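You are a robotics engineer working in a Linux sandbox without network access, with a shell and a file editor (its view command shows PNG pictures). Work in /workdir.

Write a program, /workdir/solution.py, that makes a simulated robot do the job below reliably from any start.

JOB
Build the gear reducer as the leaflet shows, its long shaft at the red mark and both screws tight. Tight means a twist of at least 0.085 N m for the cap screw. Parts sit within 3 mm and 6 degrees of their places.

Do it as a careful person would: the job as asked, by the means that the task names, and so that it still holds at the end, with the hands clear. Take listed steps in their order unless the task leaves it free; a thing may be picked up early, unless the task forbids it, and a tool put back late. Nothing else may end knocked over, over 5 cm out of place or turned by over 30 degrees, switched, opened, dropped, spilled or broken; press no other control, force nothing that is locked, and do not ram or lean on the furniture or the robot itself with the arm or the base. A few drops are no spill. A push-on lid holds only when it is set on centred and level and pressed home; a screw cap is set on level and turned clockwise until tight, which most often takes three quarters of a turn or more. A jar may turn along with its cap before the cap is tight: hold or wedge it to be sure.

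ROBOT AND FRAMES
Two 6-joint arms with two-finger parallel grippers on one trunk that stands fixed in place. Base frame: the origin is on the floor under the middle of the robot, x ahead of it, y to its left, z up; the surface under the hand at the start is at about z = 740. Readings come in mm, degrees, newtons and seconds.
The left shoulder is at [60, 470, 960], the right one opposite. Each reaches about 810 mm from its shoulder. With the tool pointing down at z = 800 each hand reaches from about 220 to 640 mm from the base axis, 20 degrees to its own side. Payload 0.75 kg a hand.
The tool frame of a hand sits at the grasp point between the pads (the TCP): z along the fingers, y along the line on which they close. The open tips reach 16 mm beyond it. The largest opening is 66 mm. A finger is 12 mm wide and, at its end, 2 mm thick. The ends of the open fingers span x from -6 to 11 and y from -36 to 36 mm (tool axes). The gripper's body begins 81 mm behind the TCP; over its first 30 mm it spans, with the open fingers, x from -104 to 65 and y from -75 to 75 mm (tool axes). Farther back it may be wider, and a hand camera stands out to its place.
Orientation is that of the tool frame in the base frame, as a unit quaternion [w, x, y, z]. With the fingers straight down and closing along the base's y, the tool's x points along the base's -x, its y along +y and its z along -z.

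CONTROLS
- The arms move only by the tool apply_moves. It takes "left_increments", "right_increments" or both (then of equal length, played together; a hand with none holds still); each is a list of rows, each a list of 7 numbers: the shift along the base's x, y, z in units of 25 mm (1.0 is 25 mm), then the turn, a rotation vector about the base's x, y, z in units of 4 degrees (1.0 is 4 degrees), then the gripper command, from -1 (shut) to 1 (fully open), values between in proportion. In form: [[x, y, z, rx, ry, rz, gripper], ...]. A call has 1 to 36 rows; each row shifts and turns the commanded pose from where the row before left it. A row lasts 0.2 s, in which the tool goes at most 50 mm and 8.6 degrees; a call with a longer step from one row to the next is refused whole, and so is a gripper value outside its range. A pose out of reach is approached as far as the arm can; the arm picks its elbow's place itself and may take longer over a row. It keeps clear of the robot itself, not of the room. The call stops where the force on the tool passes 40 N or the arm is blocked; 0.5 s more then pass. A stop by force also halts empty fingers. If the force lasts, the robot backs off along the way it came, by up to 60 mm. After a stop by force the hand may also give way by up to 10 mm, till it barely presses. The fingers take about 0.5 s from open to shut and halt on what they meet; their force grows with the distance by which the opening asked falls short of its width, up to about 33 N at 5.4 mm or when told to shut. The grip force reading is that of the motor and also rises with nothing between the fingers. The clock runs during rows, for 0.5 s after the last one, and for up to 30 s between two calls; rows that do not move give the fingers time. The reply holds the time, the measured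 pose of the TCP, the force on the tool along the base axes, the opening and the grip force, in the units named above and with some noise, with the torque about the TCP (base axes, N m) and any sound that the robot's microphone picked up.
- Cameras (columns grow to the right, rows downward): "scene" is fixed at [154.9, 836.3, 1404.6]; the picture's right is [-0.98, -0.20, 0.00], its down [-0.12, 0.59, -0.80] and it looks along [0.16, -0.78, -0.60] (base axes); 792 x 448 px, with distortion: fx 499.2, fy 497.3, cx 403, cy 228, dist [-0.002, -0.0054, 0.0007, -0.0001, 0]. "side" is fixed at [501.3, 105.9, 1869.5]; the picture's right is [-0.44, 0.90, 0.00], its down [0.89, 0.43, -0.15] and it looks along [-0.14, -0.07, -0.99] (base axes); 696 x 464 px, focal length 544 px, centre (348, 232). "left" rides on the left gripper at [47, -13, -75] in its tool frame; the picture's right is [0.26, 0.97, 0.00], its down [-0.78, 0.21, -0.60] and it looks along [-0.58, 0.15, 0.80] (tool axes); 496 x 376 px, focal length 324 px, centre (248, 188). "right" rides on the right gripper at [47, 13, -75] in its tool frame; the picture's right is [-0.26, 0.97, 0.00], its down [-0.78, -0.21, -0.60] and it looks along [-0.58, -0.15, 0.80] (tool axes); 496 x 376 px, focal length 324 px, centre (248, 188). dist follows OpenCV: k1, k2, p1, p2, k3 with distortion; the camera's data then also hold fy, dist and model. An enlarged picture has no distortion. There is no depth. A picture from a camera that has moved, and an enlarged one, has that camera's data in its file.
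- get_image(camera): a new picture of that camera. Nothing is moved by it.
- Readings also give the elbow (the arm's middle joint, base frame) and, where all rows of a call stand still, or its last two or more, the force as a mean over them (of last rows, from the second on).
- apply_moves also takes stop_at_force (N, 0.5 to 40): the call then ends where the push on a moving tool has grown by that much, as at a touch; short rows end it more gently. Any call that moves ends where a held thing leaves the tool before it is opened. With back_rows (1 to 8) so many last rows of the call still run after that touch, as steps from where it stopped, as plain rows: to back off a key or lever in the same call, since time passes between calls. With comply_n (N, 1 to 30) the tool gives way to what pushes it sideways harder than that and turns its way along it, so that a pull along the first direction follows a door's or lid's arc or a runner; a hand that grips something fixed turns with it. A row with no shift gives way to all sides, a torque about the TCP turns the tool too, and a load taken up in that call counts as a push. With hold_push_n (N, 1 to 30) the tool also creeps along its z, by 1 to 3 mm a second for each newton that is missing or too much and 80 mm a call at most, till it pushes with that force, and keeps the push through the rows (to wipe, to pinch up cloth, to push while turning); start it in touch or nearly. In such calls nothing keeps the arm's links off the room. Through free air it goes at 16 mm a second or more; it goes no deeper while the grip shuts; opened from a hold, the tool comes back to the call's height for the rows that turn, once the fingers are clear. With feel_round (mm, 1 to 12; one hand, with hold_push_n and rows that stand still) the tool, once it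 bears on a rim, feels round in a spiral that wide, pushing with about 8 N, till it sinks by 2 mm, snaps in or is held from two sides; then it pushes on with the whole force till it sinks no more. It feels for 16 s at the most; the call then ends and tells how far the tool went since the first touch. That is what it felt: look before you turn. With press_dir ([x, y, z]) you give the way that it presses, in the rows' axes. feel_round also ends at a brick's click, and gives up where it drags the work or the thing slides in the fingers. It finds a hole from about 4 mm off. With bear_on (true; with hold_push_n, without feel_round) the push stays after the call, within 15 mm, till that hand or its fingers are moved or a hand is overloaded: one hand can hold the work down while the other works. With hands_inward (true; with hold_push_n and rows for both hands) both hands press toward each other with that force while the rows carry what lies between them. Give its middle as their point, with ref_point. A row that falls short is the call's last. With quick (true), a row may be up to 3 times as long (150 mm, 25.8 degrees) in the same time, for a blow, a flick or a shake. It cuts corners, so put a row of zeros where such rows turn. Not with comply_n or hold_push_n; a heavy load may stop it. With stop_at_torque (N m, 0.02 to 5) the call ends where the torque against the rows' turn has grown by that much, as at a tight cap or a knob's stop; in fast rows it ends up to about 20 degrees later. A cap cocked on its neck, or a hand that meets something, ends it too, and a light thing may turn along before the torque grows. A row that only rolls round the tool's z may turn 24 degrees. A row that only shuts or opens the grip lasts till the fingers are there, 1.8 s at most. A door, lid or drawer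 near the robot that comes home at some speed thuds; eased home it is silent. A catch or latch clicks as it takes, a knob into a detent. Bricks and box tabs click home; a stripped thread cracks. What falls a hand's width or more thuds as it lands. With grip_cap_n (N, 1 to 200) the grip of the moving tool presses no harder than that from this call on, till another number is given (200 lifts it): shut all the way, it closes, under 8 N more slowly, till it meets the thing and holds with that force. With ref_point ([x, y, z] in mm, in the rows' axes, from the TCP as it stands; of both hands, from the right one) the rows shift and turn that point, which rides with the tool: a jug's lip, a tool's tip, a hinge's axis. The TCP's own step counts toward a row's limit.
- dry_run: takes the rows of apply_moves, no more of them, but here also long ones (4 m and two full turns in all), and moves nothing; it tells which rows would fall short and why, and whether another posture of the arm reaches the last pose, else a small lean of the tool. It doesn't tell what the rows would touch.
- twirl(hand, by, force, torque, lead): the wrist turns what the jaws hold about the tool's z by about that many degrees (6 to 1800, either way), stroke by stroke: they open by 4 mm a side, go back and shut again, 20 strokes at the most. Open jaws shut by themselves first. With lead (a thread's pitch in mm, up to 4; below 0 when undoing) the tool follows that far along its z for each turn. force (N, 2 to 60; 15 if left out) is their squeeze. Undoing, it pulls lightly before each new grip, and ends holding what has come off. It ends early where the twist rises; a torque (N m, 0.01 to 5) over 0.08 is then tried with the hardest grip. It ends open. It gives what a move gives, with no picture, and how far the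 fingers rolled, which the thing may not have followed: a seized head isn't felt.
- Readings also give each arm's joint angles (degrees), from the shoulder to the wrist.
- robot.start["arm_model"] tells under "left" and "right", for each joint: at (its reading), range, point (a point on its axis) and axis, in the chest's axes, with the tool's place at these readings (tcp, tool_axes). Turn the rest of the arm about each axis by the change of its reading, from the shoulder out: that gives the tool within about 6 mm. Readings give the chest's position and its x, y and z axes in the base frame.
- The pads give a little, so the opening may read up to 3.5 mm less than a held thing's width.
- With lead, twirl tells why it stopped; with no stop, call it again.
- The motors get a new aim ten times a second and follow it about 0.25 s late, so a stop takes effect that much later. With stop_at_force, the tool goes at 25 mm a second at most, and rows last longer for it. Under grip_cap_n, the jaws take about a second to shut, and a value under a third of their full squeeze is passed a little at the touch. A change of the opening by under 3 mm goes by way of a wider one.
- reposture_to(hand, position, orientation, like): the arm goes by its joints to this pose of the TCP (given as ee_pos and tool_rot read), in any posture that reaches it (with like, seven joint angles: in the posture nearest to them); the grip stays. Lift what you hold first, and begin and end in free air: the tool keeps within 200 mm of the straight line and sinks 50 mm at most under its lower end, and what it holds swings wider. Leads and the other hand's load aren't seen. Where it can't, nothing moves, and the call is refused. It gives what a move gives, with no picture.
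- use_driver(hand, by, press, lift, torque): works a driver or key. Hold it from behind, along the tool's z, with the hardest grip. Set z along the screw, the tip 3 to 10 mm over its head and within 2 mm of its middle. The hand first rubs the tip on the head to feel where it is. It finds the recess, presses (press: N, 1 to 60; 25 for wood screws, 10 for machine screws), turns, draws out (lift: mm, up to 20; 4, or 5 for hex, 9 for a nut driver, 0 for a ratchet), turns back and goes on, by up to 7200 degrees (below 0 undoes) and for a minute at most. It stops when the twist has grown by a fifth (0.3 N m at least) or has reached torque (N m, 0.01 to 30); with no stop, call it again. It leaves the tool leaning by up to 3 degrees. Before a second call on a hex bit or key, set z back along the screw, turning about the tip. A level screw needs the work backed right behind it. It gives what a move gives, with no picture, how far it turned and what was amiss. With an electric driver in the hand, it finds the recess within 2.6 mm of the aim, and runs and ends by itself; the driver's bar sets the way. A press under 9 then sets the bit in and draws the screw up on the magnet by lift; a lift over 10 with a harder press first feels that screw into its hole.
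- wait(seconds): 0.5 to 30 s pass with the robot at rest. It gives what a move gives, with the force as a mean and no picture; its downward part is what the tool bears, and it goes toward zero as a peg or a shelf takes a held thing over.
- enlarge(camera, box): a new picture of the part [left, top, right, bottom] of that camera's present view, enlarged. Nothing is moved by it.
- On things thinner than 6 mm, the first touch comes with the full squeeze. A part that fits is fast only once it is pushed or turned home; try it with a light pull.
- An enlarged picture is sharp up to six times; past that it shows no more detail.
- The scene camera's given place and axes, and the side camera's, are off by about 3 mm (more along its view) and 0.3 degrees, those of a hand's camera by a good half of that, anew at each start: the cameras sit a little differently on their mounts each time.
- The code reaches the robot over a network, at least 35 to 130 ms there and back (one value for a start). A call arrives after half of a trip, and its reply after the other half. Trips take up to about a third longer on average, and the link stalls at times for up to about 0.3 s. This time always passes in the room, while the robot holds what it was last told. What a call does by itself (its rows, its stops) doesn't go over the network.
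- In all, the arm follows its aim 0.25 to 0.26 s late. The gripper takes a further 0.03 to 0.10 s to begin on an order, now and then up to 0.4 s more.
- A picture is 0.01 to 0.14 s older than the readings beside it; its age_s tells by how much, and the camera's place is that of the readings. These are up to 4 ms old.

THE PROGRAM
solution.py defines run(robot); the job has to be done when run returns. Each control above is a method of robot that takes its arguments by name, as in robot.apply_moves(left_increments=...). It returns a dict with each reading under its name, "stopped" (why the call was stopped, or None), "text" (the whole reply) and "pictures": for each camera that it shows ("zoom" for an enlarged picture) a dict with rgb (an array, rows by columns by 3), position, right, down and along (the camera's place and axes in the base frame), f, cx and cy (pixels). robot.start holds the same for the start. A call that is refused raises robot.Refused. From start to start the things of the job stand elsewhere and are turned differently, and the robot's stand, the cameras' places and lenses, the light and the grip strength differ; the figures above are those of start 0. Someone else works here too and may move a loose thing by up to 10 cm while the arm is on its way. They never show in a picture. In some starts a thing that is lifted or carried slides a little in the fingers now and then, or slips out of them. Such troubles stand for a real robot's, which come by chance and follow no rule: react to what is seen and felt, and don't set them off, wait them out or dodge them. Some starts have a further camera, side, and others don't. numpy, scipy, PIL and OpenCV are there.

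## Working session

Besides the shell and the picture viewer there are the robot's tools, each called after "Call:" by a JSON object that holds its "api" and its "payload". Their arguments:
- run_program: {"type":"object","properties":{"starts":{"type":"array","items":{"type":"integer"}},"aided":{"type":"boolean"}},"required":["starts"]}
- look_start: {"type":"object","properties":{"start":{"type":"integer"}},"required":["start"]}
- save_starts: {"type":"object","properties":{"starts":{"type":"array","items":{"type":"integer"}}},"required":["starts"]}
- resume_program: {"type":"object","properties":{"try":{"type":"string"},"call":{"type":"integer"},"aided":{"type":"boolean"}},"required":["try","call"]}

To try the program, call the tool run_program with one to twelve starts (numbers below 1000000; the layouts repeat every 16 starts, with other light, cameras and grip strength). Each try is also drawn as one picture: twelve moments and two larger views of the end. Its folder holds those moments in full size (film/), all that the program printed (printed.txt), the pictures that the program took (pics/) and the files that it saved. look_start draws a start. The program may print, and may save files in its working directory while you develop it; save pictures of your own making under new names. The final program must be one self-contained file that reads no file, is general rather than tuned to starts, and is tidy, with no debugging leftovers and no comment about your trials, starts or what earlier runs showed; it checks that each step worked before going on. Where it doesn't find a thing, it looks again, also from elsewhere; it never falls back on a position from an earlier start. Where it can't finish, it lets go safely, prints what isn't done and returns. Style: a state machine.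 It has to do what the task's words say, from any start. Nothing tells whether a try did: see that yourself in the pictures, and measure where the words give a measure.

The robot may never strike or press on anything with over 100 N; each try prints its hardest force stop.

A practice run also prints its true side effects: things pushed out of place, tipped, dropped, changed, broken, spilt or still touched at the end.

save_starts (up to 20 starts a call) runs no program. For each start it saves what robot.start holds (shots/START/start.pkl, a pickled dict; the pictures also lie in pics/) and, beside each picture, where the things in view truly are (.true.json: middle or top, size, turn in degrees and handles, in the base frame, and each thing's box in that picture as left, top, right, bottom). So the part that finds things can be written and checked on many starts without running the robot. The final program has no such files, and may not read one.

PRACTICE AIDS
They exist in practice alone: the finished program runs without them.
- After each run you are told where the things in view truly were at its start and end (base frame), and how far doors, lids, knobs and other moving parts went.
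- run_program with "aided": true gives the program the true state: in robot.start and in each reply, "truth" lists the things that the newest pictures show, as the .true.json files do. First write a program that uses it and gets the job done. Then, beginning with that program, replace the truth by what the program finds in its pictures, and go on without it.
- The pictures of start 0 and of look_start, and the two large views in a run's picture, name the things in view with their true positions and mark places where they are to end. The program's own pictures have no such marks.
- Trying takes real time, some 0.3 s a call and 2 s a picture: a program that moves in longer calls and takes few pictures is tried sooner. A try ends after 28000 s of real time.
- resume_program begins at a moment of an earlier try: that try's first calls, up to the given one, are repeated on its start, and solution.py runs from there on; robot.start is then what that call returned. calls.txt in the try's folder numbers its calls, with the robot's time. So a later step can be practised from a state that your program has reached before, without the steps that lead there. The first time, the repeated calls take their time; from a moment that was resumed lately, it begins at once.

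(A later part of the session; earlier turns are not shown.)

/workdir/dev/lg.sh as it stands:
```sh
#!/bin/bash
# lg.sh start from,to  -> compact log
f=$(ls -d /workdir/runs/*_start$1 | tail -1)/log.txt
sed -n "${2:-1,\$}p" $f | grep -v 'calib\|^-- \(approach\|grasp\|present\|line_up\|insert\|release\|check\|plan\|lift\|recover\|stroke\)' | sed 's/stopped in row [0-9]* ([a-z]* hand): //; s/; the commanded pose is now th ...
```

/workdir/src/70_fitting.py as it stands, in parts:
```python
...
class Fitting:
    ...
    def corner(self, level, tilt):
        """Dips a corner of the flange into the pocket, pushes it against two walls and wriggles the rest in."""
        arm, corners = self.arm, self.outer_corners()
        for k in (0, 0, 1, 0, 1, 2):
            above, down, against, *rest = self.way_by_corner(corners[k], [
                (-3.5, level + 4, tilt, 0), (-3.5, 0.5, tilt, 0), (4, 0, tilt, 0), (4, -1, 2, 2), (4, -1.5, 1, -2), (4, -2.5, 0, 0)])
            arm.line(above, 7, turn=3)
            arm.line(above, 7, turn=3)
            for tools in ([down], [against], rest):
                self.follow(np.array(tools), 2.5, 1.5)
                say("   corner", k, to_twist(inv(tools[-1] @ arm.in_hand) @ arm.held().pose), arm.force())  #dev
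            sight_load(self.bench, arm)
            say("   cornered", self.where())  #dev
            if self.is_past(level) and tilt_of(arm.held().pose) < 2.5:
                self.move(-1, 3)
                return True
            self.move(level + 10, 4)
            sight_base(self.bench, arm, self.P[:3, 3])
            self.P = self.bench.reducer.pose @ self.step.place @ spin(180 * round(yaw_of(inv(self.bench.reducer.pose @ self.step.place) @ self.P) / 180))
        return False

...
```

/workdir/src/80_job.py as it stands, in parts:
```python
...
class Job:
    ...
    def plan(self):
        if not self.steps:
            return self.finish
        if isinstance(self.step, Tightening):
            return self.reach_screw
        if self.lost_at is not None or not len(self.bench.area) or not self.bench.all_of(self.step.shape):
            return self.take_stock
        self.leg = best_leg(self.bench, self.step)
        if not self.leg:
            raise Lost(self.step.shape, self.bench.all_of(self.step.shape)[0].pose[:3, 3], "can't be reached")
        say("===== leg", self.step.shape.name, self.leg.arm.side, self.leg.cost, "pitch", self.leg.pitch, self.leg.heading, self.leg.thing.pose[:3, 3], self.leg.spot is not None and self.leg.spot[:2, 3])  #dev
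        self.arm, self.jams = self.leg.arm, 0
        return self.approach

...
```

```bash
cd /workdir; for s in 184 186 188; do echo "== $s"; dev/lg.sh $s | grep '^base\|^seated\|^part\|leg' | sed 's/===== leg/#/; s/pitch \([-0-9]*\).*/\1/; s/ |[^|]* p\([0-9]*\).*/ p\1/; s/ was.* p/ p/' | cut -c1-75 | awk '{printf "%s%s", $0, (NR%3? " ; " : "\n")}'; done | cut -c1-240
```

```text
== 184
# blue housing left 1.81 5 ; base 0.99 155 [0 -0.1 0 0.1 0.3 -0.1] p77 ; base 0.98 55 [0.1 0 0 0 0.1 0.3] p80
seated 0.98 90 | 0.8 79 [0 -0.1 -0.1 0.6 -0.6 0 ] p92 ; # green housing left 5.54 20 ; base 0.88 155 [-0.1 -0.1 0.2 -0.3 0 0.6] p102
base 1 93 [0 0 -0.4 -0.3 0.3 -0.7] p105 ; seated 0.96 79 | 0.83 77 [-0.2 0.2 0 -0.2 -0.2 0.5] p117 ; # blue housing left 5.31 30
base 0.84 183 [-0.1 0.1 0 0.8 0.5 0.2] p129 ; base 0.9 53 [-0.3 0.1 -0.2 -0.3 -0.6 0.3] p132 ; seated 0.87 47 | 0.77 66 [-0.3 0.2 0.5 -0.5 0.7 0 ] p144
# bearing left 1.53 10 ; base 0.93 297 [0.1 -0.1 0.5 -0.4 0.2 0 ] p156 ; part blue housing 0.96 85 [-59.9 0.5 36.8] 89.92 p157
base 0.82 133 [0.2 -0.2 0.2 0.1 -0.2 0.3] p160 ; part blue housing 0.89 63 [-59.8 0.5 37 ] 89.74 p161 ; seated 0.85 121 | 0.82 89 [-0.3 -0.3 0 0 0 0.5] p173
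# bearing left 2.68 20 ; base 0.86 352 [-0.1 0.1 -0.2 0 -0.1 -0.3] p184 ; part green housing 0.87 97 [-0.4 0 34.2] 90.03 p185
base 0.74 176 [-0.3 0 0 0.2 -0.2 0.2] p188 ; part green housing 0.73 52 [-0.3 0 34.3] 89.15 p189 ; seated 0.68 114 | 0.65 70 [-0.3 -0.3 0 -1.1 0.5 0.9] p197
# bearing left 6.12 25 ; base 0.9 130 [-0.1 0.1 0.1 -0.1 -0.8 0.8] p207 ; part blue housing 0.79 59 [60.2 0.3 37.1] 89.8 p208
base 0.8 86 [-0.1 0.2 0.2 0.3 0.1 -0.5] p211 ; part blue housing 0.61 41 [59.9 -0.3 38.1] 89.05 p212 ; seated 0.82 80 | 0.73 79 [0.5 -0.5 0 -0.3 -1.3 1 ] p228
# long shaft left 0.46 5 ; base 0.85 515 [-0.1 -0.1 -0.7 -0.1 0.1 -0.2] p238 ; part bearing 1 92 [-60 -0.2 41.7] 99.91 p239
base 0.7 258 [0.1 -0.2 0.2 -0.1 0.1 0 ] p242 ; part bearing 0.76 63 [-59.9 0.2 41.2] 99.91 p243 ; seated 0.76 254 | 0.73 80 [-2.1 1.5 6.7 -1.2 -1.8 0.5] p256
# short shaft left 1.22 15 ; base 0.8 352 [0.1 -0.1 0.1 0 -0.4 0.8] p272 ; part bearing 0.94 102 [-0.4 -0.6 41 ] 80.11 p273
base 0.74 285 [0 -0.2 -0.2 0 0.1 0.8] p276 ; part bearing 0.79 57 [-0.1 -0.1 40.1] 80.11 p277 ; seated 0.75 147 | 0.88 59 [-0.7 0.2 2.1 -0.3 -2.2 2.9] p291
# stepped shaft left 2.9 20 ; base 0.92 180 [0.1 0.1 0.3 1 0.7 -1.1] p301 ; part bearing 0.83 78 [59.7 -1 41.3] -20 p302
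base 0.84 91 [0.2 0.3 0.1 0 0.8 0 ] p305 ; part bearing 0.68 36 [59.7 -0.7 41.1] -20 p306 ; seated 0.94 32 | 0.72 58 [-2 1 -2.3 -0.4 -1.1 -0.1] p317
# small gear right 6.06 10 ; # small gear left 1.71 5 ; base 0.83 302 [0.2 0 -0.1 -0.2 0.6 0.9] p350
part long shaft 0.68 67 [-60.1 1.6 122.1] -5.61 p351 ; base 0.75 294 [0 -0.1 0.1 -0.2 0.2 -0.1] p354 ; seated 0.65 71 | 0.68 56 [-0.1 -0.6 0 -0.6 -0.1 -1.2] p385
# large gear right 6.61 30 ; base 0.71 74 [0 0.1 0.4 1.7 -1.4 0.5] p396 ; part short shaft 0.55 35 [-1.7 1.8 105.1] -6.95 p397
part small gear 0 0 [-59.5 0.7 65 ] -137.79 p398 ; base 0 0 [0 0 0 0 0 -1] p401 ; seated 0.9 63 | 0.78 66 [1.2 -0.6 2.3 2.8 0.7 -0.2] p417
# small gear right 5.06 25 ; base 0.71 139 [0.1 0.4 -0.2 -1.1 0.6 -0.5] p430 ; part short shaft 0 0 [-0.1 -1.1 105 ] 89.56 p431
base 0.88 42 [0.3 0.2 -0.8 -0.6 -0.9 0.2] p434 ; seated 0.97 37 | 0.61 39 [1.8 0.8 2.2 0.6 3.3 -1.3] p451 ; # large gear right 3.32 15
base 0.81 117 [0.2 0 1.9 0.2 0.3 -0.9] p462 ; part stepped shaft 0.72 69 [60 0.6 105.9] -25.39 p463 ; part small gear 0.96 68 [-1.4 2.1 87.1] 57.72 p464
base 0.84 43 [0.8 0.2 -1.4 -0.8 1.4 0.2] p467 ; seated 0.88 21 | 0.85 88 [0 0.4 0.1 1.6 0.1 0 ] p482 ; # bridge bar left 2.33 15
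base 0.63 34 [0.3 0.6 0.8 -0.4 -0.6 -0.4] p493 ; base 0.76 275 [0.2 0.3 0.2 -0.4 1.4 -0.1] p496 ; part long shaft 0.64 58 [-60.4 1.5 122.3] -129.17 p497
part short shaft 0.59 33 [0.6 -2.9 104.8] 59.58 p498 ; part stepped shaft 0.61 34 [61.3 2.3 105.2] 61.48 p499 ; base 0 0 [0 0 0 0 0 0.3] p503
seated 0 0 | 0.9 89 [0.2 0.1 0 -0.9 0.2 1.1] p517 ; # screw right 8.8 15 ; # screw left 11.02 70
# screw left 16.17 75 ; base 0.89 17 [0 0.2 -1 1.3 1.3 0.6] p568 ; base 0.86 272 [0 0.1 -0.1 0 -0.2 0.4] p571
part bridge bar 0 0 [0.9 -0.1 102 ] -179.86 p572 ; base 0 0 [0 0 0 0 0 -0.1] p576 ; part bridge bar 0.55 34 [-1.7 -0.6 103.9] -179.67 p577
seated 0 0 | 0.34 17 [-0.6 0.7 0 -0.6 0.4 -0.3] p592 ; seated 0.77 57 | 0.3 14 [0.5 -0.1 0 -0.2 -1.6 0.1] p594 ; seated 0.88 56 | 0.21 10 [1 0.9 0 1.2 -1.9 0.1] p596
seated 0.82 54 | 0.23 11 [-0.4 0.8 0 1.4 -1 0.4] p598 ; part bridge bar 0.74 25 [-1.9 0.1 102.3] -179.76 p599 ; # screw left 2.67 -5
# screw right 10.61 30 ; # screw left 13.72 60 ; # screw left 10.11 50
base 0.76 145 [0.2 0.1 -0.3 0.4 -0.1 0.1] p682 ; part bridge bar 0.8 53 [-0.6 0.5 102.3] -179.19 p683 ; base 0 0 [-0.2 -0.8 1.9 -3.5 -2.8 0.2] p686
part bridge bar 0.79 50 [-1.2 0.4 102.3] -179.36 p687 ; seated 1 14 | 0.08 4 [0 0 0 0.4 1.5 0.5] p703 ; seated 0.76 59 | 0.11 5 [0 -0.1 0 -0.7 -1.8 -0.5] p705
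seated 0.87 52 | 0.09 4 [0.1 0.5 0 -0.4 -1.3 -0.5] p707 ; seated 0.81 51 | 0.08 4 [-0.1 0.1 0 0.4 0.9 0.4] p709 ; part bridge bar 0.85 29 [-0.5 0.8 102.1] -179.46 p710
# screw left 1.58 0 ; # screw left 20.09 90 ; # screw left 20.14 80
base 0 0 [0 0 0 0 0 -0.5] p739 ; base 0.83 269 [0 0.1 0.3 -0.8 0.6 -0.3] p742 ; part bridge bar 0 0 [0.9 1.3 102 ] -179.46 p743
base 0 0 [0 0 0 0 0 -0.2] p747 ; part bridge bar 0.75 40 [3.2 2 102.9] 179.78 p748 ; seated 1 14 | 0 0 [0 0.1 0 0.2 0.3 0 ] p771
seated 0.72 56 | 0.11 5 [0.1 -0.1 0 -0.8 -1.3 -0.4] p773 ; seated 0.86 56 | 0.08 4 [-0.2 0 0 0.9 0.6 0.3] p775 ; seated 0.68 49 | 0.12 6 [0.5 0.7 0 -1.7 -1 -0.6] p777
part bridge bar 0.85 29 [-0.5 -0.9 101.9] 179.91 p778 ; == 186
# blue housing left 0.55 0 ; base 0.98 181 [-0.1 -0.1 0 0.1 0.3 -0.3] p88 ; base 1 66 [0 0 0 0.1 0.1 0.5] p91
seated 0.99 84 | 0.83 84 [-0.1 -0.1 -0.2 0.6 -0.6 0 ] p103 ; # green housing left 0.7 0 ; base 0.93 165 [-0.1 0.1 0.3 -0.1 0.4 0.1] p113
base 0.96 93 [-0.1 0.1 -0.4 -0.2 -0.1 0.2] p116 ; seated 0.99 102 | 0.89 101 [-0.1 -0.3 0.1 0.4 -0.4 0.2] p128 ; # blue housing left 4.19 15
base 0.86 144 [-0.2 0.1 -0.2 0.5 -0.2 -0.1] p138 ; base 0.86 51 [0 -0.1 0.2 -0.2 -0.4 0.1] p141 ; seated 0.95 61 | 0.79 80 [0 0.1 0 -0.6 0.6 0.2] p153
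# bearing left 0.51 0 ; base 0.85 176 [0.1 -0.2 0.1 0.2 0.7 0.2] p163 ; part blue housing 0.98 96 [-59.7 0.5 36.7] 89.94 p164
base 0.85 111 [-0.1 -0.2 0.1 -0.4 -0.2 0.7] p167 ; part blue housing 0.6 33 [-58.7 0.5 36.8] 90.22 p168 ; seated 0.78 143 | 0.73 79 [0 0 0 -0.3 0 0.4] p189
# bearing left 1.09 10 ; # bearing left 0.77 10 ; base 0.89 199 [0 0.1 0 -0.7 -0.9 -0.4] p209
part green housing 0.92 71 [0.1 0.3 34 ] 89.86 p210 ; base 0.77 148 [-0.3 0.1 -0.1 -0.2 0.2 0.4] p213 ; part green housing 0.64 46 [0.6 0.7 33.3] 90.42 p214
seated 0.75 147 | 0.67 72 [0 -0.4 0 -0.4 -0.1 0.2] p225 ; # bearing left 5.88 -15 ; base 0.91 472 [0 0.3 -0.2 -1 -2.8 -1.7] p236
part blue housing 0.99 70 [60.2 0.3 37.5] 90.11 p237 ; base 0.85 201 [0 0.2 0 0.1 0 0.4] p240 ; part blue housing 0.97 64 [60.1 0.2 37.6] 90.12 p241
seated 0.76 170 | 0.79 85 [0.2 0 0 -0.5 -0.1 1.5] p256 ; # long shaft left 0.26 0 ; base 0.87 433 [-0.1 0 0 0.4 1.7 1.7] p266
part bearing 0.98 106 [-60 -0.2 41.3] 100.02 p267 ; base 0.78 209 [0 -0.2 0.2 -0.3 0.2 0 ] p270 ; part bearing 0.75 61 [-59.9 0 40.4] 100.02 p271
seated 0.85 247 | 0.73 88 [-2.1 0.6 1.5 -0.1 -2.5 -0.1] p281 ; # short shaft left 0.31 0 ; base 0.88 445 [0 0.2 -0.4 0.2 0 -1.2] p291
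part bearing 0.98 106 [0 -0.3 41.9] 59.68 p292 ; base 0.85 238 [-0.1 0 0.2 0.2 0.1 0.8] p295 ; part bearing 0.62 39 [0.1 -0.2 40.6] 59.68 p296
seated 0.69 192 | 0.82 74 [-0.3 0 -3.9 0.5 0.2 0.9] p312 ; # stepped shaft left 0.66 10 ; base 0.91 146 [0.3 0.2 0.3 -0.1 -0.7 -0.6] p322
part bearing 1 80 [59.9 -0.2 41.6] -99.89 p323 ; base 0.73 138 [0 0 -0.4 -0.2 0.5 0.7] p326 ; part bearing 0.65 54 [59.8 -0.2 40.9] -99.89 p327
seated 0.69 75 | 0.59 57 [-0.9 0.4 -0.1 -0.4 -0.2 0 ] p336 ; # small gear right 4.76 5 ; # small gear left 1.13 0
base 0.81 277 [-0.2 -0.1 0.1 0 0.3 0.1] p369 ; part long shaft 0.68 77 [-58.9 -0.6 122.7] -21.35 p370 ; base 0.86 219 [0 0 0.2 0.2 -0.3 0.8] p373
seated 0.78 94 | 0.74 60 [0.3 -0.2 -0.3 -0.8 -0.7 -1 ] p393 ; # large gear right 4.78 5 ; # large gear left 1.17 0
base 0.89 152 [-0.1 0.4 0 0 -0.1 -1.5] p426 ; part short shaft 0.67 49 [0.1 0 106.3] -19.67 p427 ; part small gear 1 15 [-60.2 0.2 64.8] 161.44 p428
base 0 0 [0 0 0 0 0 0.3] p431 ; seated 0.74 42 | 0.83 82 [-0.7 -0.3 0.3 -0.7 -1.1 0.1] p448 ; # small gear right 4.78 5
# small gear left 1.15 0 ; base 0.67 101 [-0.3 -0.2 -0.2 -1.3 -0.6 1 ] p480 ; part short shaft 0.77 46 [1.3 0.4 106.4] 157.97 p481
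base 0.77 72 [0.3 -0.2 0 1 -0.5 -0.4] p484 ; seated 0.79 62 | 0.82 80 [0.1 0 0.1 -0.2 -0.6 -0.6] p497 ; # large gear right 4.18 15
base 0.73 91 [0.2 0 0.3 1.1 -0.2 -0.2] p508 ; part stepped shaft 0.69 66 [59.6 0.9 105.8] -34.62 p509 ; part small gear 0.94 76 [-0.4 1.9 87 ] 157.72 p510
base 0.98 45 [0.1 0.4 -0.1 -0.7 0.8 -0.5] p513 ; seated 0.7 21 | 0.88 92 [0 0.1 1.4 0.4 0.2 1.2] p530 ; # bridge bar left 0.49 0
base 0.95 38 [-0.1 -0.1 0 0.1 -0.6 4.3] p542 ; part long shaft 0 0 [-58.8 0.8 122 ] 131.47 p543 ; part short shaft 0.82 46 [0 0.7 106.1] 154.12 p544
part stepped shaft 0 0 [60.7 0.9 105 ] 58.12 p545 ; base 0 0 [0 0 0 0 0 -2] p548 ; seated 0 0 | 0.87 85 [-0.6 0.1 -0.4 0 0.6 -1.3] p565
# screw right 6.97 10 ; # screw left 0.11 0 ; base 0.81 70 [0 0 0 -0.7 1.3 -1.9] p599
part bridge bar 0.62 18 [0.3 -1.4 101.9] -0.3 p600 ; base 0.91 72 [0.2 -0.1 -0.1 -0.2 0 1 ] p603 ; part bridge bar 0.7 16 [0.9 -1.3 102.4] -0.19 p604
seated 0.93 52 | 0.72 33 [-0.2 0.7 0 -0.3 -0.1 -1.6] p615 ; # screw right 3.83 25 ; base 0.89 136 [0 0.1 -0.2 0 0 -0.7] p626
part bridge bar 0 0 [0.9 -1.3 102 ] -0.19 p627 ; base 0.85 23 [0.2 0.5 -0.6 -0.5 -1.2 -1.5] p630 ; part bridge bar 0.14 4 [-5.2 -4.6 100.6] 2.71 p631
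base 0.87 100 [0.1 -0.2 0.5 -0.5 1.6 1.6] p677 ; part bridge bar 1 24 [1.4 -0.2 102.7] 0.31 p678 ; base 0 0 [0 0 0 0 0 0.1] p681
part bridge bar 0.89 32 [1.3 -0.2 102.4] 0.25 p682 ; seated 0 0 | 0.86 42 [-0.6 0.1 0 -0.4 -1.4 0.5] p696 ; base 0.83 67 [0.3 -0.1 -0.2 -1.6 -1.4 0.3] p699
part screw 0.72 33 [-117.9 0.3 114.6] 40.05 p701 ; part screw 0.76 35 [-117.8 0.1 114.9] 40.05 p703 ; part screw 0.72 33 [-117.9 0.1 113.6] 40.05 p709
part screw 0.67 31 [-118.4 -0.1 112.1] 40.05 p717 ; part screw 0.59 27 [-118.2 -0.5 111.7] 40.05 p723 ; part screw 0.72 33 [-117.7 -0.3 111.8] 40.05 p729
part screw 0.65 30 [-118.3 -0.8 110.4] 40.05 p735 ; part screw 0.67 31 [-117.7 -0.4 110.2] 40.05 p742 ; part screw 0.61 28 [-118 -0.8 109.6] 40.05 p748
part screw 0.79 27 [-118.5 -0.9 108 ] 40.05 p755 ; == 188
# blue housing left 6 35 ; base 1 88 [0 0 0 0.3 -0.2 -0.1] p90 ; base 1 33 [-0.2 -0.1 0.1 -0.3 0.7 0.6] p93
seated 1 47 | 0.86 72 [0.2 -0.1 0 0.9 -0.7 -0.2] p105 ; # green housing left 3.8 25 ; base 0.84 168 [0.1 0 -0.1 0 -0.3 -0.1] p116
base 0.88 59 [0.2 0 0.1 -0.2 0 0.6] p119 ; seated 0.84 56 | 0.87 80 [0 -0.2 -0.3 0.8 -0.2 -0.3] p131 ; # blue housing left 4.93 25
base 0.81 189 [0.1 0 0.1 -0.2 0.1 -0.5] p141 ; base 0.9 54 [-0.1 -0.1 -0.2 -0.1 0.1 0.2] p144 ; seated 0.9 46 | 0.96 79 [0 -0.5 -0.3 1 0.1 -0.4] p156
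# bearing left 4.87 10 ; # bearing right 0.72 0 ; base 0.94 171 [0.1 -0.2 0.1 -0.1 -0.4 -1.5] p188
part blue housing 1 85 [-60.1 -0.4 37.2] 89.46 p189 ; base 0.95 140 [0.2 -0.2 0 -0.1 0.1 0.6] p192 ; part blue housing 0.68 45 [-59.5 -0.6 37.3] 89.71 p193
seated 0.84 157 | 0.79 85 [0.4 0.3 0 -0.5 -0.4 1 ] p216 ; # bearing left 3.89 20 ; base 0.86 280 [0 -0.2 -0.1 0.3 0 0.4] p227
part green housing 0.81 94 [0.1 0.2 34.5] 89.96 p228 ; base 0.82 147 [0.1 -0.1 0.1 -0.1 0.3 0.6] p231 ; part green housing 0.69 47 [0.1 0.2 34.4] 88.93 p232
seated 0.55 89 | 0.65 70 [0.5 0 0 -0.7 -1.2 0.7] p242 ; # bearing left 3.74 10 ; base 0.79 433 [-0.1 0.3 -0.3 0.6 0.1 -0.5] p255
part blue housing 0.87 91 [59.3 -0.2 37.4] 90.07 p256 ; base 0.8 161 [-0.3 0.1 0.4 -0.5 -0.3 1 ] p259 ; part blue housing 0.94 66 [59.6 -0.1 37.5] 89.65 p260
seated 0.84 122 | 0.65 70 [-0.4 -0.1 0 0.1 0.8 1 ] p272 ; # long shaft left 3.67 5 ; # long shaft right 0.23 0
base 0.94 394 [0 0 -0.6 0.6 -0.4 -0.6] p305 ; part bearing 1 108 [-60 0.5 41.4] -129.79 p306 ; base 0.86 193 [0 0 -0.2 -0.2 0 0 ] p309
part bearing 0.84 63 [-59.9 0.3 40.9] -129.79 p310 ; seated 0.8 200 | 0.76 91 [0.1 -0.1 0.8 0.1 -0.2 1.3] p319 ; # short shaft left 1.87 20
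base 0.83 403 [-0.1 0.2 0.2 0.2 0.5 0.3] p333 ; part bearing 0.92 99 [0.5 0.6 41.2] 169.95 p334 ; base 0.71 233 [0.2 0.3 0 0.1 -0.5 0.2] p337
part bearing 0.76 55 [0.4 0.5 41 ] 169.95 p338 ; seated 0.7 126 | 0.85 62 [-0.1 1.3 6.3 -4.3 -0.8 2.4] p348 ; # stepped shaft left 0.83 10
base 0.78 453 [-0.1 0 0.2 -0.9 0.2 -0.4] p358 ; part bearing 0.97 105 [59.7 0.6 41.8] 9.81 p359 ; base 0.64 289 [0 0.2 0.1 0.1 -0.6 0.5] p362
part bearing 0.68 67 [60 0.4 41.2] 9.81 p363 ; seated 0.54 130 | 0.64 62 [-1.1 0.8 6 -0.8 -1.2 0.4] p373 ; # small gear right 1.19 0
base 0.87 200 [0 -0.3 0.1 -0.6 0.2 -0.1] p386 ; part long shaft 0.73 66 [-59 -0.6 122.8] 151 p387 ; base 0.84 175 [0.2 -0.1 0 0.7 0 0 ] p390
seated 0.71 120 | 0.79 64 [0.3 0.4 8.5 0.9 -0.7 -0.8] p411 ; # large gear right 3.14 10 ; base 0.86 134 [-0.3 0 -0.2 1 0.8 0.8] p422
part short shaft 0.68 50 [0.5 -0.2 106 ] -123.36 p423 ; part small gear 0 0 [-59.3 -1.2 65 ] -20.41 p424 ; base 0 0 [0 0 0 0 0 -0.8] p427
seated 0.82 101 | 0.77 74 [1.5 0.8 0.7 -0.3 0.3 -0.8] p449 ; # small gear right 2.1 10 ; base 0.76 137 [-0.2 0 -1.2 0.1 -0.2 -1 ] p459
part short shaft 0.66 42 [0.1 -0.3 106.2] -110.11 p460 ; base 0.9 46 [-0.3 -0.1 0.3 -0.7 -0.7 0.8] p463 ; seated 0.75 80 | 0.86 73 [0 0.5 -0.8 -0.1 0.9 -0.3] p477
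# large gear right 7.67 30 ; base 0.73 48 [-0.2 0 0.2 0.7 -0.4 -0.3] p490 ; part stepped shaft 0.74 64 [60.3 -0.3 106.1] -173.45 p491
part small gear 0 0 [0.8 0.3 87 ] -67.24 p492 ; base 0 0 [0 0 0 0 0 -0.2] p495 ; seated 1 31 | 0.82 68 [-0.5 -0.1 0.6 0 1.1 0.6] p531
# bridge bar right 1.02 10 ; base 0.73 36 [0 -0.3 1.4 0.1 -2.5 -1 ] p541 ; part long shaft 0.7 63 [-58.5 0.5 122.6] -29.13 p542
part short shaft 0 0 [1.2 2.2 105 ] -89.26 p543 ; part stepped shaft 0.74 32 [61.9 -0.1 105.7] 149.94 p544 ; base 0 0 [0 0 0 0 0 0.8] p547
base 0.76 48 [-0.1 -0.4 -0.5 0.4 1 0.3] p553 ; part long shaft 0.73 65 [-58.2 -1.2 122.7] -28.44 p554 ; part short shaft 0 0 [1.2 2.2 105 ] -89.26 p555
part stepped shaft 0.73 22 [62.7 -0.8 105.1] 149.34 p556 ; base 0 0 [0 0 0 0 0 0.5] p559 ; seated 0 0 | 0.9 86 [0.5 -0.1 0.1 1.7 -0.5 0.8] p586
# screw right 0.15 0 ; base 0.9 74 [0.1 -0.2 -0.2 0.7 -0.3 -0.2] p596 ; part bridge bar 0.47 14 [0.2 1.6 104.9] 0.94 p597
base 0.97 62 [0.1 -0.1 -0.1 0 0.3 0.7] p600 ; part bridge bar 0.5 12 [0 2.3 104.4] 1.17 p601 ; seated 0.8 43 | 0.78 36 [-0.5 0 0 0.2 -0.7 -0.4] p614
# screw right 6.55 40 ; base 0.85 17 [-0.1 0.1 -0.3 0.8 0.6 0.9] p626 ; base 0.88 205 [-0.1 0.2 0.1 0.2 0.3 0.4] p629
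part bridge bar 0.93 43 [1 -0.5 102 ] 0.27 p630 ; base 0 0 [0 0 0 0 0 0.2] p634 ; part bridge bar 0 0 [1 -0.5 102 ] 0.27 p635
seated 0 0 | 0.94 47 [0.4 0.5 0 -0.5 -0.2 1.1] p658 ; base 0.85 156 [-0.2 -0.1 0.1 -0.4 1.1 0.2] p660 ; part screw 0.8 37 [-118 0.4 114 ] -160.07 p662
part screw 0.91 42 [-118.1 0.6 114.1] -160.07 p664 ; part screw 0.8 37 [-118 0.2 113.5] -160.07 p670 ; part screw 0.8 37 [-117.9 0.5 112.5] -160.07 p678
part screw 0.85 39 [-118.1 0.2 111.7] -160.07 p685 ; part screw 0.8 37 [-118.1 0 111.2] -160.07 p692 ; part screw 0.96 44 [-118 -0.1 110.6] -160.07 p700
part screw 0.91 42 [-118 0 109.7] -160.07 p706 ; part screw 0.93 43 [-118.3 -0.4 109.3] -160.07 p713 ; part screw 0.94 30 [-118.3 0.4 107.5] -160.07 p719
part screw 0.97 31 [-117.8 0.3 107.5] -160.07 p725 ; 
```

```bash
cd /workdir; for s in 177 179 180 181 187; do echo "== $s"; dev/lg.sh $s | grep 'leg .*housing\|cornered\|!!!!' | sed 's/===== leg//; s/cornered//; s/False//; s/ housing//' | uniq | head -22| cut -c1-70 | tr '\n' ';'; echo; done; dev/lg.sh 182 | sed -n '86,150p' | grep -v '^held\|^base' | cut -c1-130
```

```text
== 177
 blue left 14.68 pitch 45 320 [447.2 369.7 739.5] ; [-0.1 2.4 2.6 -6.1 7.1 6.4]; [-0.8 -0.2 0.5 -0.8 4.1 4.3]; [0 0 0 1.2 8.8 5.1]; [-0.5 -0.6 0 -1.3 3.1 5 ]; [-0.7 -0.1 -0.1 1.4 5.1 8.1]; [-0.6 -0.7 -0.2 -6 -4 10.6];!!!! Jam('the blue hangs 9 mm above its place');!!!! "the blue can't be seated with this grip"; blue left 16.14 pitch 45 130 [484.6 228.8 739.5] ; [1.9 1.5 0.3 2.4 -2.2 1.5]; green left 10.12 pitch 0 280 [351.1 443.2 739.5] [400 275]; green left 7.05 pitch 35 320 [400.7 274.6 739.5] ; [0.9 0.6 0.4 0.4 -0.2 0.2];!!!! Jam('the green hangs 3 mm above its place');!!!! "the green can't be seated with this grip"; green left 9.09 pitch 40 300 [449.5 176.4 739.5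] ; [7 5.4 0.2 0.7 -0.9 5.2]; [9.1 3.9 0.2 0.5 -0.7 5.6]; [-4.5 -1.4 -1.5 0.5 -4.3 2.5]; [9.7 5.8 -0.2 1 -0.7 7.1]; [-0.4 1.7 -0.4 0.7 -3.3 4 ];
== 179
 blue left 7.05 pitch 30 0 [358.5 125.8 739.1] ;!!!! Jam('the blue was stopped on its way in'); [-3.3 -6.5 0.8 6 -2.6 -3.3];!!!! Lost('the blue slipped from the fingers'); blue left 12.53 pitch 45 0 [539.9 47.4 753.8] ; [0 -0.1 0.6 0.7 0 0.7]; green left 8.15 pitch 0 290 [499.3 408.4 739.1] [325 125]; green right 5.36 pitch 30 60 [324.6 125.2 739.1] ;!!!! Jam('the green was stopped on its way in');!!!! Lost('the green slipped from the fingers'); green right 8.41 pitch 35 40 [524.4 -10.9 754.5] ; [-0.4 -0.5 0.1 -0.2 -0.9 0 ]; blue left 8.12 pitch 0 330 [338 268.4 739.1] [325 100]; blue right 5.41 pitch 20 70 [324.9 100 739.1] ;!!!! "the blue can't be seated with this grip"; blue right 5.55 pitch 20 70 [325.2 102.4 739.1] ;!!!! Jam('the blue was stopped on its way in');!!!! Lost('the blue slipped from the fingers'); blue right 8.19 pitch 20 70 [509.9 -69 753.8] ;!!!! "the blue can't be seated with this grip"; blue right 6.31 pitch 20 70 [501.6 -373.7 739.1] ; [-0.2 -0.2 1 1.1 -0.4 0 ];
== 180
 blue left 2.97 pitch 10 300 [413.5 277.6 739.4] ;!!!! Lost('the blue slipped from the fingers'); blue left 3.69 pitch 10 300 [539.3 131.9 754.3] ; [0.3 0.1 -0.2 0.7 -0.3 0.5]; green left 3.96 pitch 25 310 [665.2 477.7 739.4] ;!!!! Lost('the green slipped from the fingers');!!!! Setback('not found: green');
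== 181
!!!! Setback('not found: bridge bar'); blue left 2.81 pitch 10 300 [384.9 190.3 739 ] ; [0 -0.2 0 1.5 -0.9 0.1]; green left 6.64 pitch 0 280 [459.5 485.5 739 ] [375 200]; green left 3.88 pitch 25 310 [373.1 199.4 739 ] ; [0.6 1.4 3.3 -43.7 26.2 4.7];!!!! Lost('the green slipped from the fingers'); green left 6.44 pitch 25 330 [507.3 44.3 753.8] ; [-0.3 -0.1 -0.2 5.9 -3.3 0.4];!!!! Setback("the green doesn't sit in its place"); green left 4.76 pitch 25 310 [528.2 39.5 757.3] ; [-0.1 -0.1 0.6 0.9 -0.8 0.5]; blue left 8.08 pitch 40 120 [359.7 308.7 739 ] ;!!!! Lost('the blue slipped from the fingers');!!!! Lost("the blue can't be reached");
== 187
 blue left 11.33 pitch 25 280 [587.7 191 739.7] ;!!!! "the blue can't be seated with this grip"; blue left 11.31 pitch 25 280 [574.9 174.5 739.7] ;!!!! "the blue can't be seated with this grip"; blue left 11.38 pitch 25 280 [574 175.1 739.7] ; [1.2 -0.1 0.1 2 -1.2 0.5]; green left 6.99 pitch 0 300 [244.5 183.4 739.7] [250 125]; green right 3.6 pitch 20 80 [250.3 123.6 739.7] ; [-0.2 -0.1 -0.3 1.2 0.5 -0.2]; blue left 7.3 pitch 0 0 [499 330.4 739.7] [250 125]; blue right 4.29 pitch 25 160 [249.7 124.2 739.7] ;!!!! Lost("the blue isn't where it was"); blue left 7.3 pitch 0 0 [241 194.5 739.7] [250 125]; blue right 4.3 pitch 25 160 [248.8 124.5 739.7] ; [0.2 0 0.6 0.7 0 -1.4];!!!! Setback("the bearing doesn't sit in its place");
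seated 0.82 140 | 0.96 94 [0.1 -0.2 -0.1 0.8 0.6 -0.5] | 0.96 94 [0.1 -0.2 -0.1 0.8 0.6 -0.5] p206 [([468, -114, 765], -2, 0)]
===== leg bearing left 3.69 pitch 15 350 [590.1 345.8 739.4] False
inspect bearing 0.95 103 [0 -0.1 0 -1.3 1.2 2 ] 0 p209 [([582, 346, 746], -92, 0)]
grasp [0.4 0.2 -0.3 0.2 -1 -0.5] 25.0
part blue housing 0.98 98 [-60.4 0.5 37.1] 89.88 was [-60.2 0.2] 90 p222
part blue housing 0.92 58 [-60.1 0.3 37.2] 89.93 was [-60.2 0.3] 90 p226
dip 0 8.85 [0 0] [0.3 0.1 -0.2 -0.8 0.5 9.6] [-0.2 -0.2 0.1 0.2 -0.6 7.9] [-1.1 0.7 8 ]
dip 1 8.85 [0.7 -0.3] [-0.3 -0.4 -0.2 2.2 -2.3 14.6] [-0.8 -0.8 -0.1 2.7 -2.1 8.8] [-1.7 1.6 5.1]
dip 2 8.85 [-0.1 0.6] [-0.3 -0.2 -0.1 1.3 0.4 13.4] [-0.6 -0.7 0.1 2.2 -0.9 8.8] [0.9 -0.5 7.7]
dip 3 8.85 [-0.5 0.5] [-0.4 -0.1 -0.2 -0.5 0.3 11.4] [-0.4 -0.3 0 0 -0.7 8.1] [-9.7 9.5 3.8]
dip 4 8.85 [-0.1 1.1] [-0.2 -0.5 -0.2 -0.1 -0.2 12.6] [-0.8 -0.5 -0.1 1.6 -2.2 8.7] [-6.4 5.9 3.9]
dip 5 8.85 [-0.5 1.7] [-0.2 -0.3 0.2 -0.1 2 14 ] [-0.4 -0.2 -0.4 0.1 -0.2 8.4] [-6 5.4 2.1]
dip 6 8.85 [-0.1 1.2] [-0.6 -0.3 0.1 0.7 -0.8 14.6] [-0.6 -0.6 0.1 1.3 -0.2 9.1] [-2.1 2.8 4.4]
dip 7 8.85 [0.1 1.5] [-0.2 -0.3 0 0.6 0.8 12.4] [-1 -0.7 -0.1 2.3 -2.4 10 ] [-0.6 -0.3 0.6]
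dip 8 8.85 [-0.1 2 ] [-0.1 -0.1 -0.2 -0.4 1 11 ] [-0.4 -0.3 -0.1 0.3 0.2 8.2] [-4 4 6.1]
dip 9 8.85 [-1.2 0.2] [-0.2 0 0 -1.5 -0.5 12.7] [-0.4 -0.5 -0.1 0 -0.9 8.4] [-6.3 7.3 6.7]
dip 10 8.85 [0.3 1.8] [-0.3 -0.4 -0.4 0.8 1 11.2] [-0.4 -0.1 -0.1 0.2 0.3 8.1] [-6.7 6.1 2.9]
dip 11 8.85 [-0.5 -0.1] [-0.1 -0.4 -0.2 -0.8 -0.8 13.6] [-0.4 -0.4 -0.2 -0.3 -2.3 9 ] [-7 6.1 3.2]
inserted [-1.5 -0.2 -0.2 -0.4 -2.6 9.1]
!!!! Jam('the bearing hangs 9 mm above its place')
-- set_aside l bearing t 424 call 270
!!!! "the bearing can't be seated with this grip"
-- set_down l bearing t 424 call 270
stood [0.1 -0.6 -0.1 2.2 0.2 2.2]
inspect bearing 0.96 104 [0 0 0 -0.2 0.2 1.7] -0.12 p284 [([546, 349, 746], -96, 0)]
===== leg bearing left 3.95 pitch 15 350 [552.1 350.3 739.4] False
inspect bearing 0.93 100 [0 0 0 -0.1 -0.2 1.5] -0.12 p286 [([546, 349, 746], -96, 0)]
grasp [0 0 0.4 -0.1 0 0.5] 24.7
part blue housing 0.98 93 [-59.8 0.8 37.1] 89.76 was [-60.1 0.3] 90 p296
part blue housing 0.92 67 [-59.7 0.7 37.1] 89.85 was [-59.9 0.3] 90 p300
dip 0 8.85 [0 0] [-0.1 -0.1 0 0.2 -0.5 11.8] [-0.4 -0.3 -0.1 0.8 -0.7 8.2] [-1.2 0.6 8.5]
dip 1 8.85 [-0.5 0.6] [-0.1 0.3 0 -1.6 0 10.1] [-0.1 -0.2 -0.2 -0.8 0.4 6 ] [-1.6 -0.2 7.3]
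down [0 0 -0.1 -0.7 -0.3 5.7] [-12.5 13.1 10.3]
inserted [-2.5 -5.8 -0.1 0.2 -0.7 5.9]
seated 0.7 96 | 0.8 86 [0.2 -0.7 0 -0.5 0.4 0.5] | 0.81 87 [0.2 -1.1 0 -0.4 0.5 0.5] p314 [([472, 6, 774], -111, 0)]
===== leg bearing left 4.59 pitch 5 340 [523.5 255.6 739.4] [300 -25]
inspect bearing 0.96 104 [0 0 0 -0.8 1.3 1.8] -0 p316 [([516, 256, 746], 74, 0)]
grasp [0 0 -0.1 0 -0.6 0.8] 24.7
-- set_down l bearing t 496.7 call 320
stood [-0.1 0.1 0 0.4 0.2 1.5]
inspect bearing 0.69 75 [0 0 0 0.9 0.1 0.5] -39.95 p334 [([295, -27, 746], 33, 0)]
===== leg bearing right 0.95 pitch 10 100 [301.2 -25.6 739.4] False
inspect bearing 0.95 103 [0 0 0 0.4 -1.1 0.6] -39.95 p337 [([295, -27, 746], 33, 0)]
grasp [-0.1 0 -0.3 0 0.3 0.8] 24.8
```

```bash
cd /workdir; cat > dev/st.py <<'E'
"""st.py RUN : per start, for each insertion: dips (d), swings (s), corners (c), final height, and troubles"""
import re,glob,sys
for f in sorted(glob.glob(f'/workdir/runs/{sys.argv[1]}_*/log.txt')):
    out=[];n=dict(d=0,s=0,c=0);name='';t=0;last=0
    for l in open(f):
        w=l.split()
        if not w: continue
        if w[0]=='--':
            t=float(w[-3]);name=''.join(x[:2] for x in w[3:-4])
            if w[1]=='set_down': out.append('~')
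            if w[1]=='reach_screw': out.append(f'\n   T@{t:.0f}')
        if w[0]=='dip': n['d']+=1
        if w[0]=='swung': n['s']+=1
        if w[0]=='cornered': n['c']+=1
        if w[0]=='stroke': out.append('.' if 'None' in l else '!')
        if w[0]=='inserted':
            h=float(l.replace(']',' ').split()[-1]);out.append(f" {name}:{''.join(f'{k}{v}' for k,v in n.items() if v)}({h:.0f})");n=dict(d=0,s=0,c=0)
        if w[0]=='!!!!':
            m=re.sub(r'the (\w+ )?(housing|bearing|shaft|gear|bar|screw|wheel|hand) ','',l[5:].strip());m=re.sub(r'^\w+\(|["\')]','',m)
            if out and out[-1].startswith(f' <{m[:14]}'): out[-1]+='+'
            else: out.append(f' <{m[:14]}>')
    print(f.split('start')[1].split('/')[0],f't={t:.0f}',''.join(out))
E
python3 dev/st.py 024; python3 dev/st.py 023 | cut -c1-600 | head -20
```

```text
176 t=1173  blho:c1(1) grho:c1(1) <slipped from t> <isnt where it > blho:c1(-0) be:d2(3) be:d2(4) <hangs 4 mm abo> be:d6(1) be:d2(4) losh:d1(2) shsh:d1(2) stsh:d1(1) smge:d3(-0) lage:d3(2) smge:d2(1) lage:d3(1) brba:d3(1)~ <isnt where it >
177 t=802  blho:c6(9) <hangs 9 mm abo> <cant be seated>~ blho:c1(0)~ grho:c1(4) <hangs 3 mm abo> <cant be seated>~ grho:c6(13) <hangs 13 mm ab> <cant be seated>~ <there is no ro> <cant be seated>~ <there is no ro> <cant be seated>~ <there is no ro> <cant be seated>~ <there is no ro> <cant be seated>~ <there is no ro> <cant be seated>~ <there is no ro>
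178 t=1153  blho:c1(1) grho:c1(-0) blho:c2(0) be:d3(4) be:d3(2) be:d1(4) losh:d1(2) shsh:d1(4) stsh:d1(3)~ smge:d3(-0) lage:d3(-0) smge:d2(-1) lage:d3(0)
179 t=1153  <was stopped on>+ <slipped from t> blho:c2(1)~ <was stopped on> <slipped from t> grho:c1(-0)~ <cant be seated>~ <was stopped on> <slipped from t> <cant be seated>~ blho:c1(-0) be:d1(5) be:d1(2)~ be:d1(3) losh:d1(1) shsh:d1(1)~ stsh:d1(1)~ smge:d3s1(-0)
180 t=1186  <slipped from t> blho:c1(1) <slipped from t> <not found: gre>++++++++
181 t=775  <not found: bri> blho:c1(0)~ <slipped from t> grho:c2(-0) <doesnt sit in > grho:c1(1) <slipped from t> <cant be reache>+++++++++++++
182 t=1146  blho:c1(0)~ grho:c1(-0)~ blho:c1(0) be:d12(9) <hangs 9 mm abo> <cant be seated>~ be:d2(6)~ be:d6(4)~ be:d1(2) losh:d1(1)~ shsh:d1(-1)~ stsh:d1(3) smge:d3(2) lage:d3(1) smge:d2(2) lage:d3(2) <met something >+++++ brba:d4(3)
184 t=1192  blho:c1(-0) grho:c1(0) blho:c1(-0) be:d1(4) be:d1(2) be:d2(5) losh:d1(3) shsh:d2(1) stsh:d1(2)~ smge:d4s2(-1) lage:d3(0) smge:d3(1) lage:d3(0) brba:d3(1)~ <isnt where it > <has moved> sc:d2(0) <doesnt sit in > <isnt where it >~ <isnt where it > <has moved> sc:d3(-2) <doesnt sit in > <isnt where it > <has moved> sc:d4(10) <doesnt sit in >
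186 t=1213  blho:c1(0) grho:c1(0) blho:c1(-0) be:d4(3) <isnt where it > be:d2(1) be:d2(5) losh:d1(1) shsh:d1(3) stsh:d1(2)~ smge:d3(-0)~ lage:d3(1)~ smge:d2(-0) lage:d3s2(2) brba:d4(2)~ sc:d2(2) sc:d12(32) <hangs 32 mm ab> sc:d2(1)
   T@1071.......!!
187 t=1167  <cant be seated>~ <cant be seated>~ blho:c1(0)~ grho:c1(0)~ <isnt where it >~ blho:c1(-1) be:d4(3) be:d2(4)~ be:d2(4) <doesnt sit in > be:d2(4) losh:d1(1) shsh:d4(2)~ stsh:d1(1) smge:d3(-0) lage:d5(-0) smge:d2(1) lage:d3(0) brba:d3(1) sc:d2(3)
188 t=1152  blho:c1(1) grho:c1(1) blho:c1(0)~ be:d5(2) be:d1(2) be:d1(4)~ losh:d1(1) shsh:d1(-0) stsh:d1(2) smge:d3s1(1) lage:d4(-1) smge:d2(-1) lage:d7s5(0) <met something > brba:d7(1) sc:d2(-3) sc:d5(2)
   T@1006........!!
189 t=1200  blho:c1(-0) grho:c1(0) blho:c1(-0) be:d1(2) be:d3(2) be:d1(3) losh:d1(1) shsh:d1(4) stsh:d2(2) smge:d3(0) lage:d3(-0) smge:d2(1) lage:d4(1) brba:d3(1)~ sc:d3(5) sc:d2(2)
   T@882........!!
   T@1026........!.!
160 t=1474  blho:c1(-0) grho:c2(1) blho:c1(0) be:d1(2) be:d3(2) be:d2(4) losh:d1(2) shsh:d1(4) stsh:d1(2) smge:d3(2) lage:d3(0) smge:d2(-0) lage:d6s4(4) <doesnt sit in > lage:(4) brba:d5(-1)~ sc:d13(4) sc:d6(1)
   T@1089.......!!
   T@1219........!!~ hawh:d1s2(1)
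161 t=503  blho:c1(1) <isnt where it >~ grho:c1(1) blho:c2(1) <cant be seated>~ be:d1(6) <doesnt sit in > <wasnt caught> <has moved> <wasnt caught> <has moved> <wasnt caught>
163 t=1670  blho:c1(1) <met something >+ <cant be seated>~ grho:c9(14) <hangs 14 mm ab> grho:c4(11) <hangs 11 mm ab> grho:c4(12) <hangs 11 mm ab> grho:c2(-0)~ blho:c4(1) be:d1(4) be:d12(7) <hangs 7 mm abo> be:d2(3)~ be:d2(3) <has moved> losh:d1(4) <has moved>++ <isnt where it > <not found: sho>++
164 t=2311  blho:c2(1) grho:c2(0) blho:c1(-0) be:d1(2) be:d4(0) be:d1(4) losh:d2(3) shsh:d1(2) stsh:d1(2)~ smge:d3(2)~ lage:d8(3)~ smge:d2(-1) lage:d5(2) brba:d3(4) <doesnt sit in > brba:(4)~ sc:d12(29) <hangs 29 mm ab> sc:d13(18) <hangs 18 mm ab> sc:d2(0) sc:d2(5)
   T@1520.......!!
   T@1671....................................!! <the screws hea>
   T@2066.!!!.!.!.!!. <the screws hea>
   T@2224..!.!!.!
165 t=640  blho:c2(-0) grho:c2(1) <met something >+ <cant be seated>~ <met something > <cant be seated>~ <met something > <cant be seated>~ <met something >
166 t=985  blho:c2(0)~ grho:c2(-0)~ blho:c3(0) be:d2(4)~ be:d1(2) <doesnt sit in > be:d1(1) <doesnt sit in > be:d1(1) <doesnt sit in > <slipped from t> <wasnt caught> be:d12(13) <hangs 13 mm ab> <cant be seated>~~ <met something >
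168 t=1290  blho:c1(-0) grho:c1(0) blho:c3(0) be:d2(5) be:d1(0) be:d3(4) <has moved>+ losh:d1(2) shsh:d1(1) stsh:d1(6)~ smge:d3(-0) lage:d3(4) <doesnt sit in > lage:(4) <doesnt sit in > lage:(4) <doesnt sit in > lage:(4) <doesnt sit in > lage:(4) <doesnt sit in > lage:d3(0) smge:d2(2) lage:d3(1) brba:d3(2)~ <isnt where it >~ sc:d2(6) <has moved> <cant be reache>+++++
170 t=1599  <slipped from t> blho:c1(1) <slipped from t> be:d1(4) <slipped from t> <not found: lon>+++++ <slipped from t>~ smge:d3(2)
171 t=917  <met something > blho:c2(-0) be:d8(3) losh:d2(2) <slipped from t> brba:d3(1) <slipped from t> sc:d4(3) <cant be reache>++++++ <slipped from t> hawh:d3s3(3)
172 t=2304  <slipped from t> <met something > grho:c5(0) be:d3(2) <slipped from t> <not found: sho>+++++ <slipped from t> lage:d2(2) <doesnt sit in > lage:(-3) <doesnt sit in > lage:(-2) <doesnt sit in > lage:(-2) <doesnt sit in > lage:d2(2) <doesnt sit in > lage:d2(0) <doesnt sit in > <met something >++ <cant be seated>~ <met something > <cant be seated>~ <met something >+++ <cant be seated>~ <met something > be:d6(-6) <doesnt sit in > <isnt where it > <slipped from t>
174 t=704  <met something > <cant be seated>~ blho:c2(0) <met something >+ <cant be seated>~ grho:c4(0) blho:c2(-1) <slipped from t>~ be:d3(4) be:d2(2) <doesnt sit in > <cant be reache>+++++
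175 t=2313 ~ blho:c2(0) grho:c1(0)~ blho:c2(-0) be:d1(3) be:d1(1)~ be:d6(6) <doesnt sit in > be:d2(6) <has moved>++ losh:d2(4)~ shsh:d4(1)~ stsh:d1(2) smge:d3(1) lage:d4s2(1) smge:d2(-0) lage:d3(1) brba:d3(2) <cant be seated>~ sc:d12(30) <hangs 30 mm ab> sc:d10(1) sc:d13(19) <hangs 19 mm ab> sc:d13(16) <doesnt sit in > sc:d14(16) <doesnt sit in > sc:d8(1)
   T@1980............................
```

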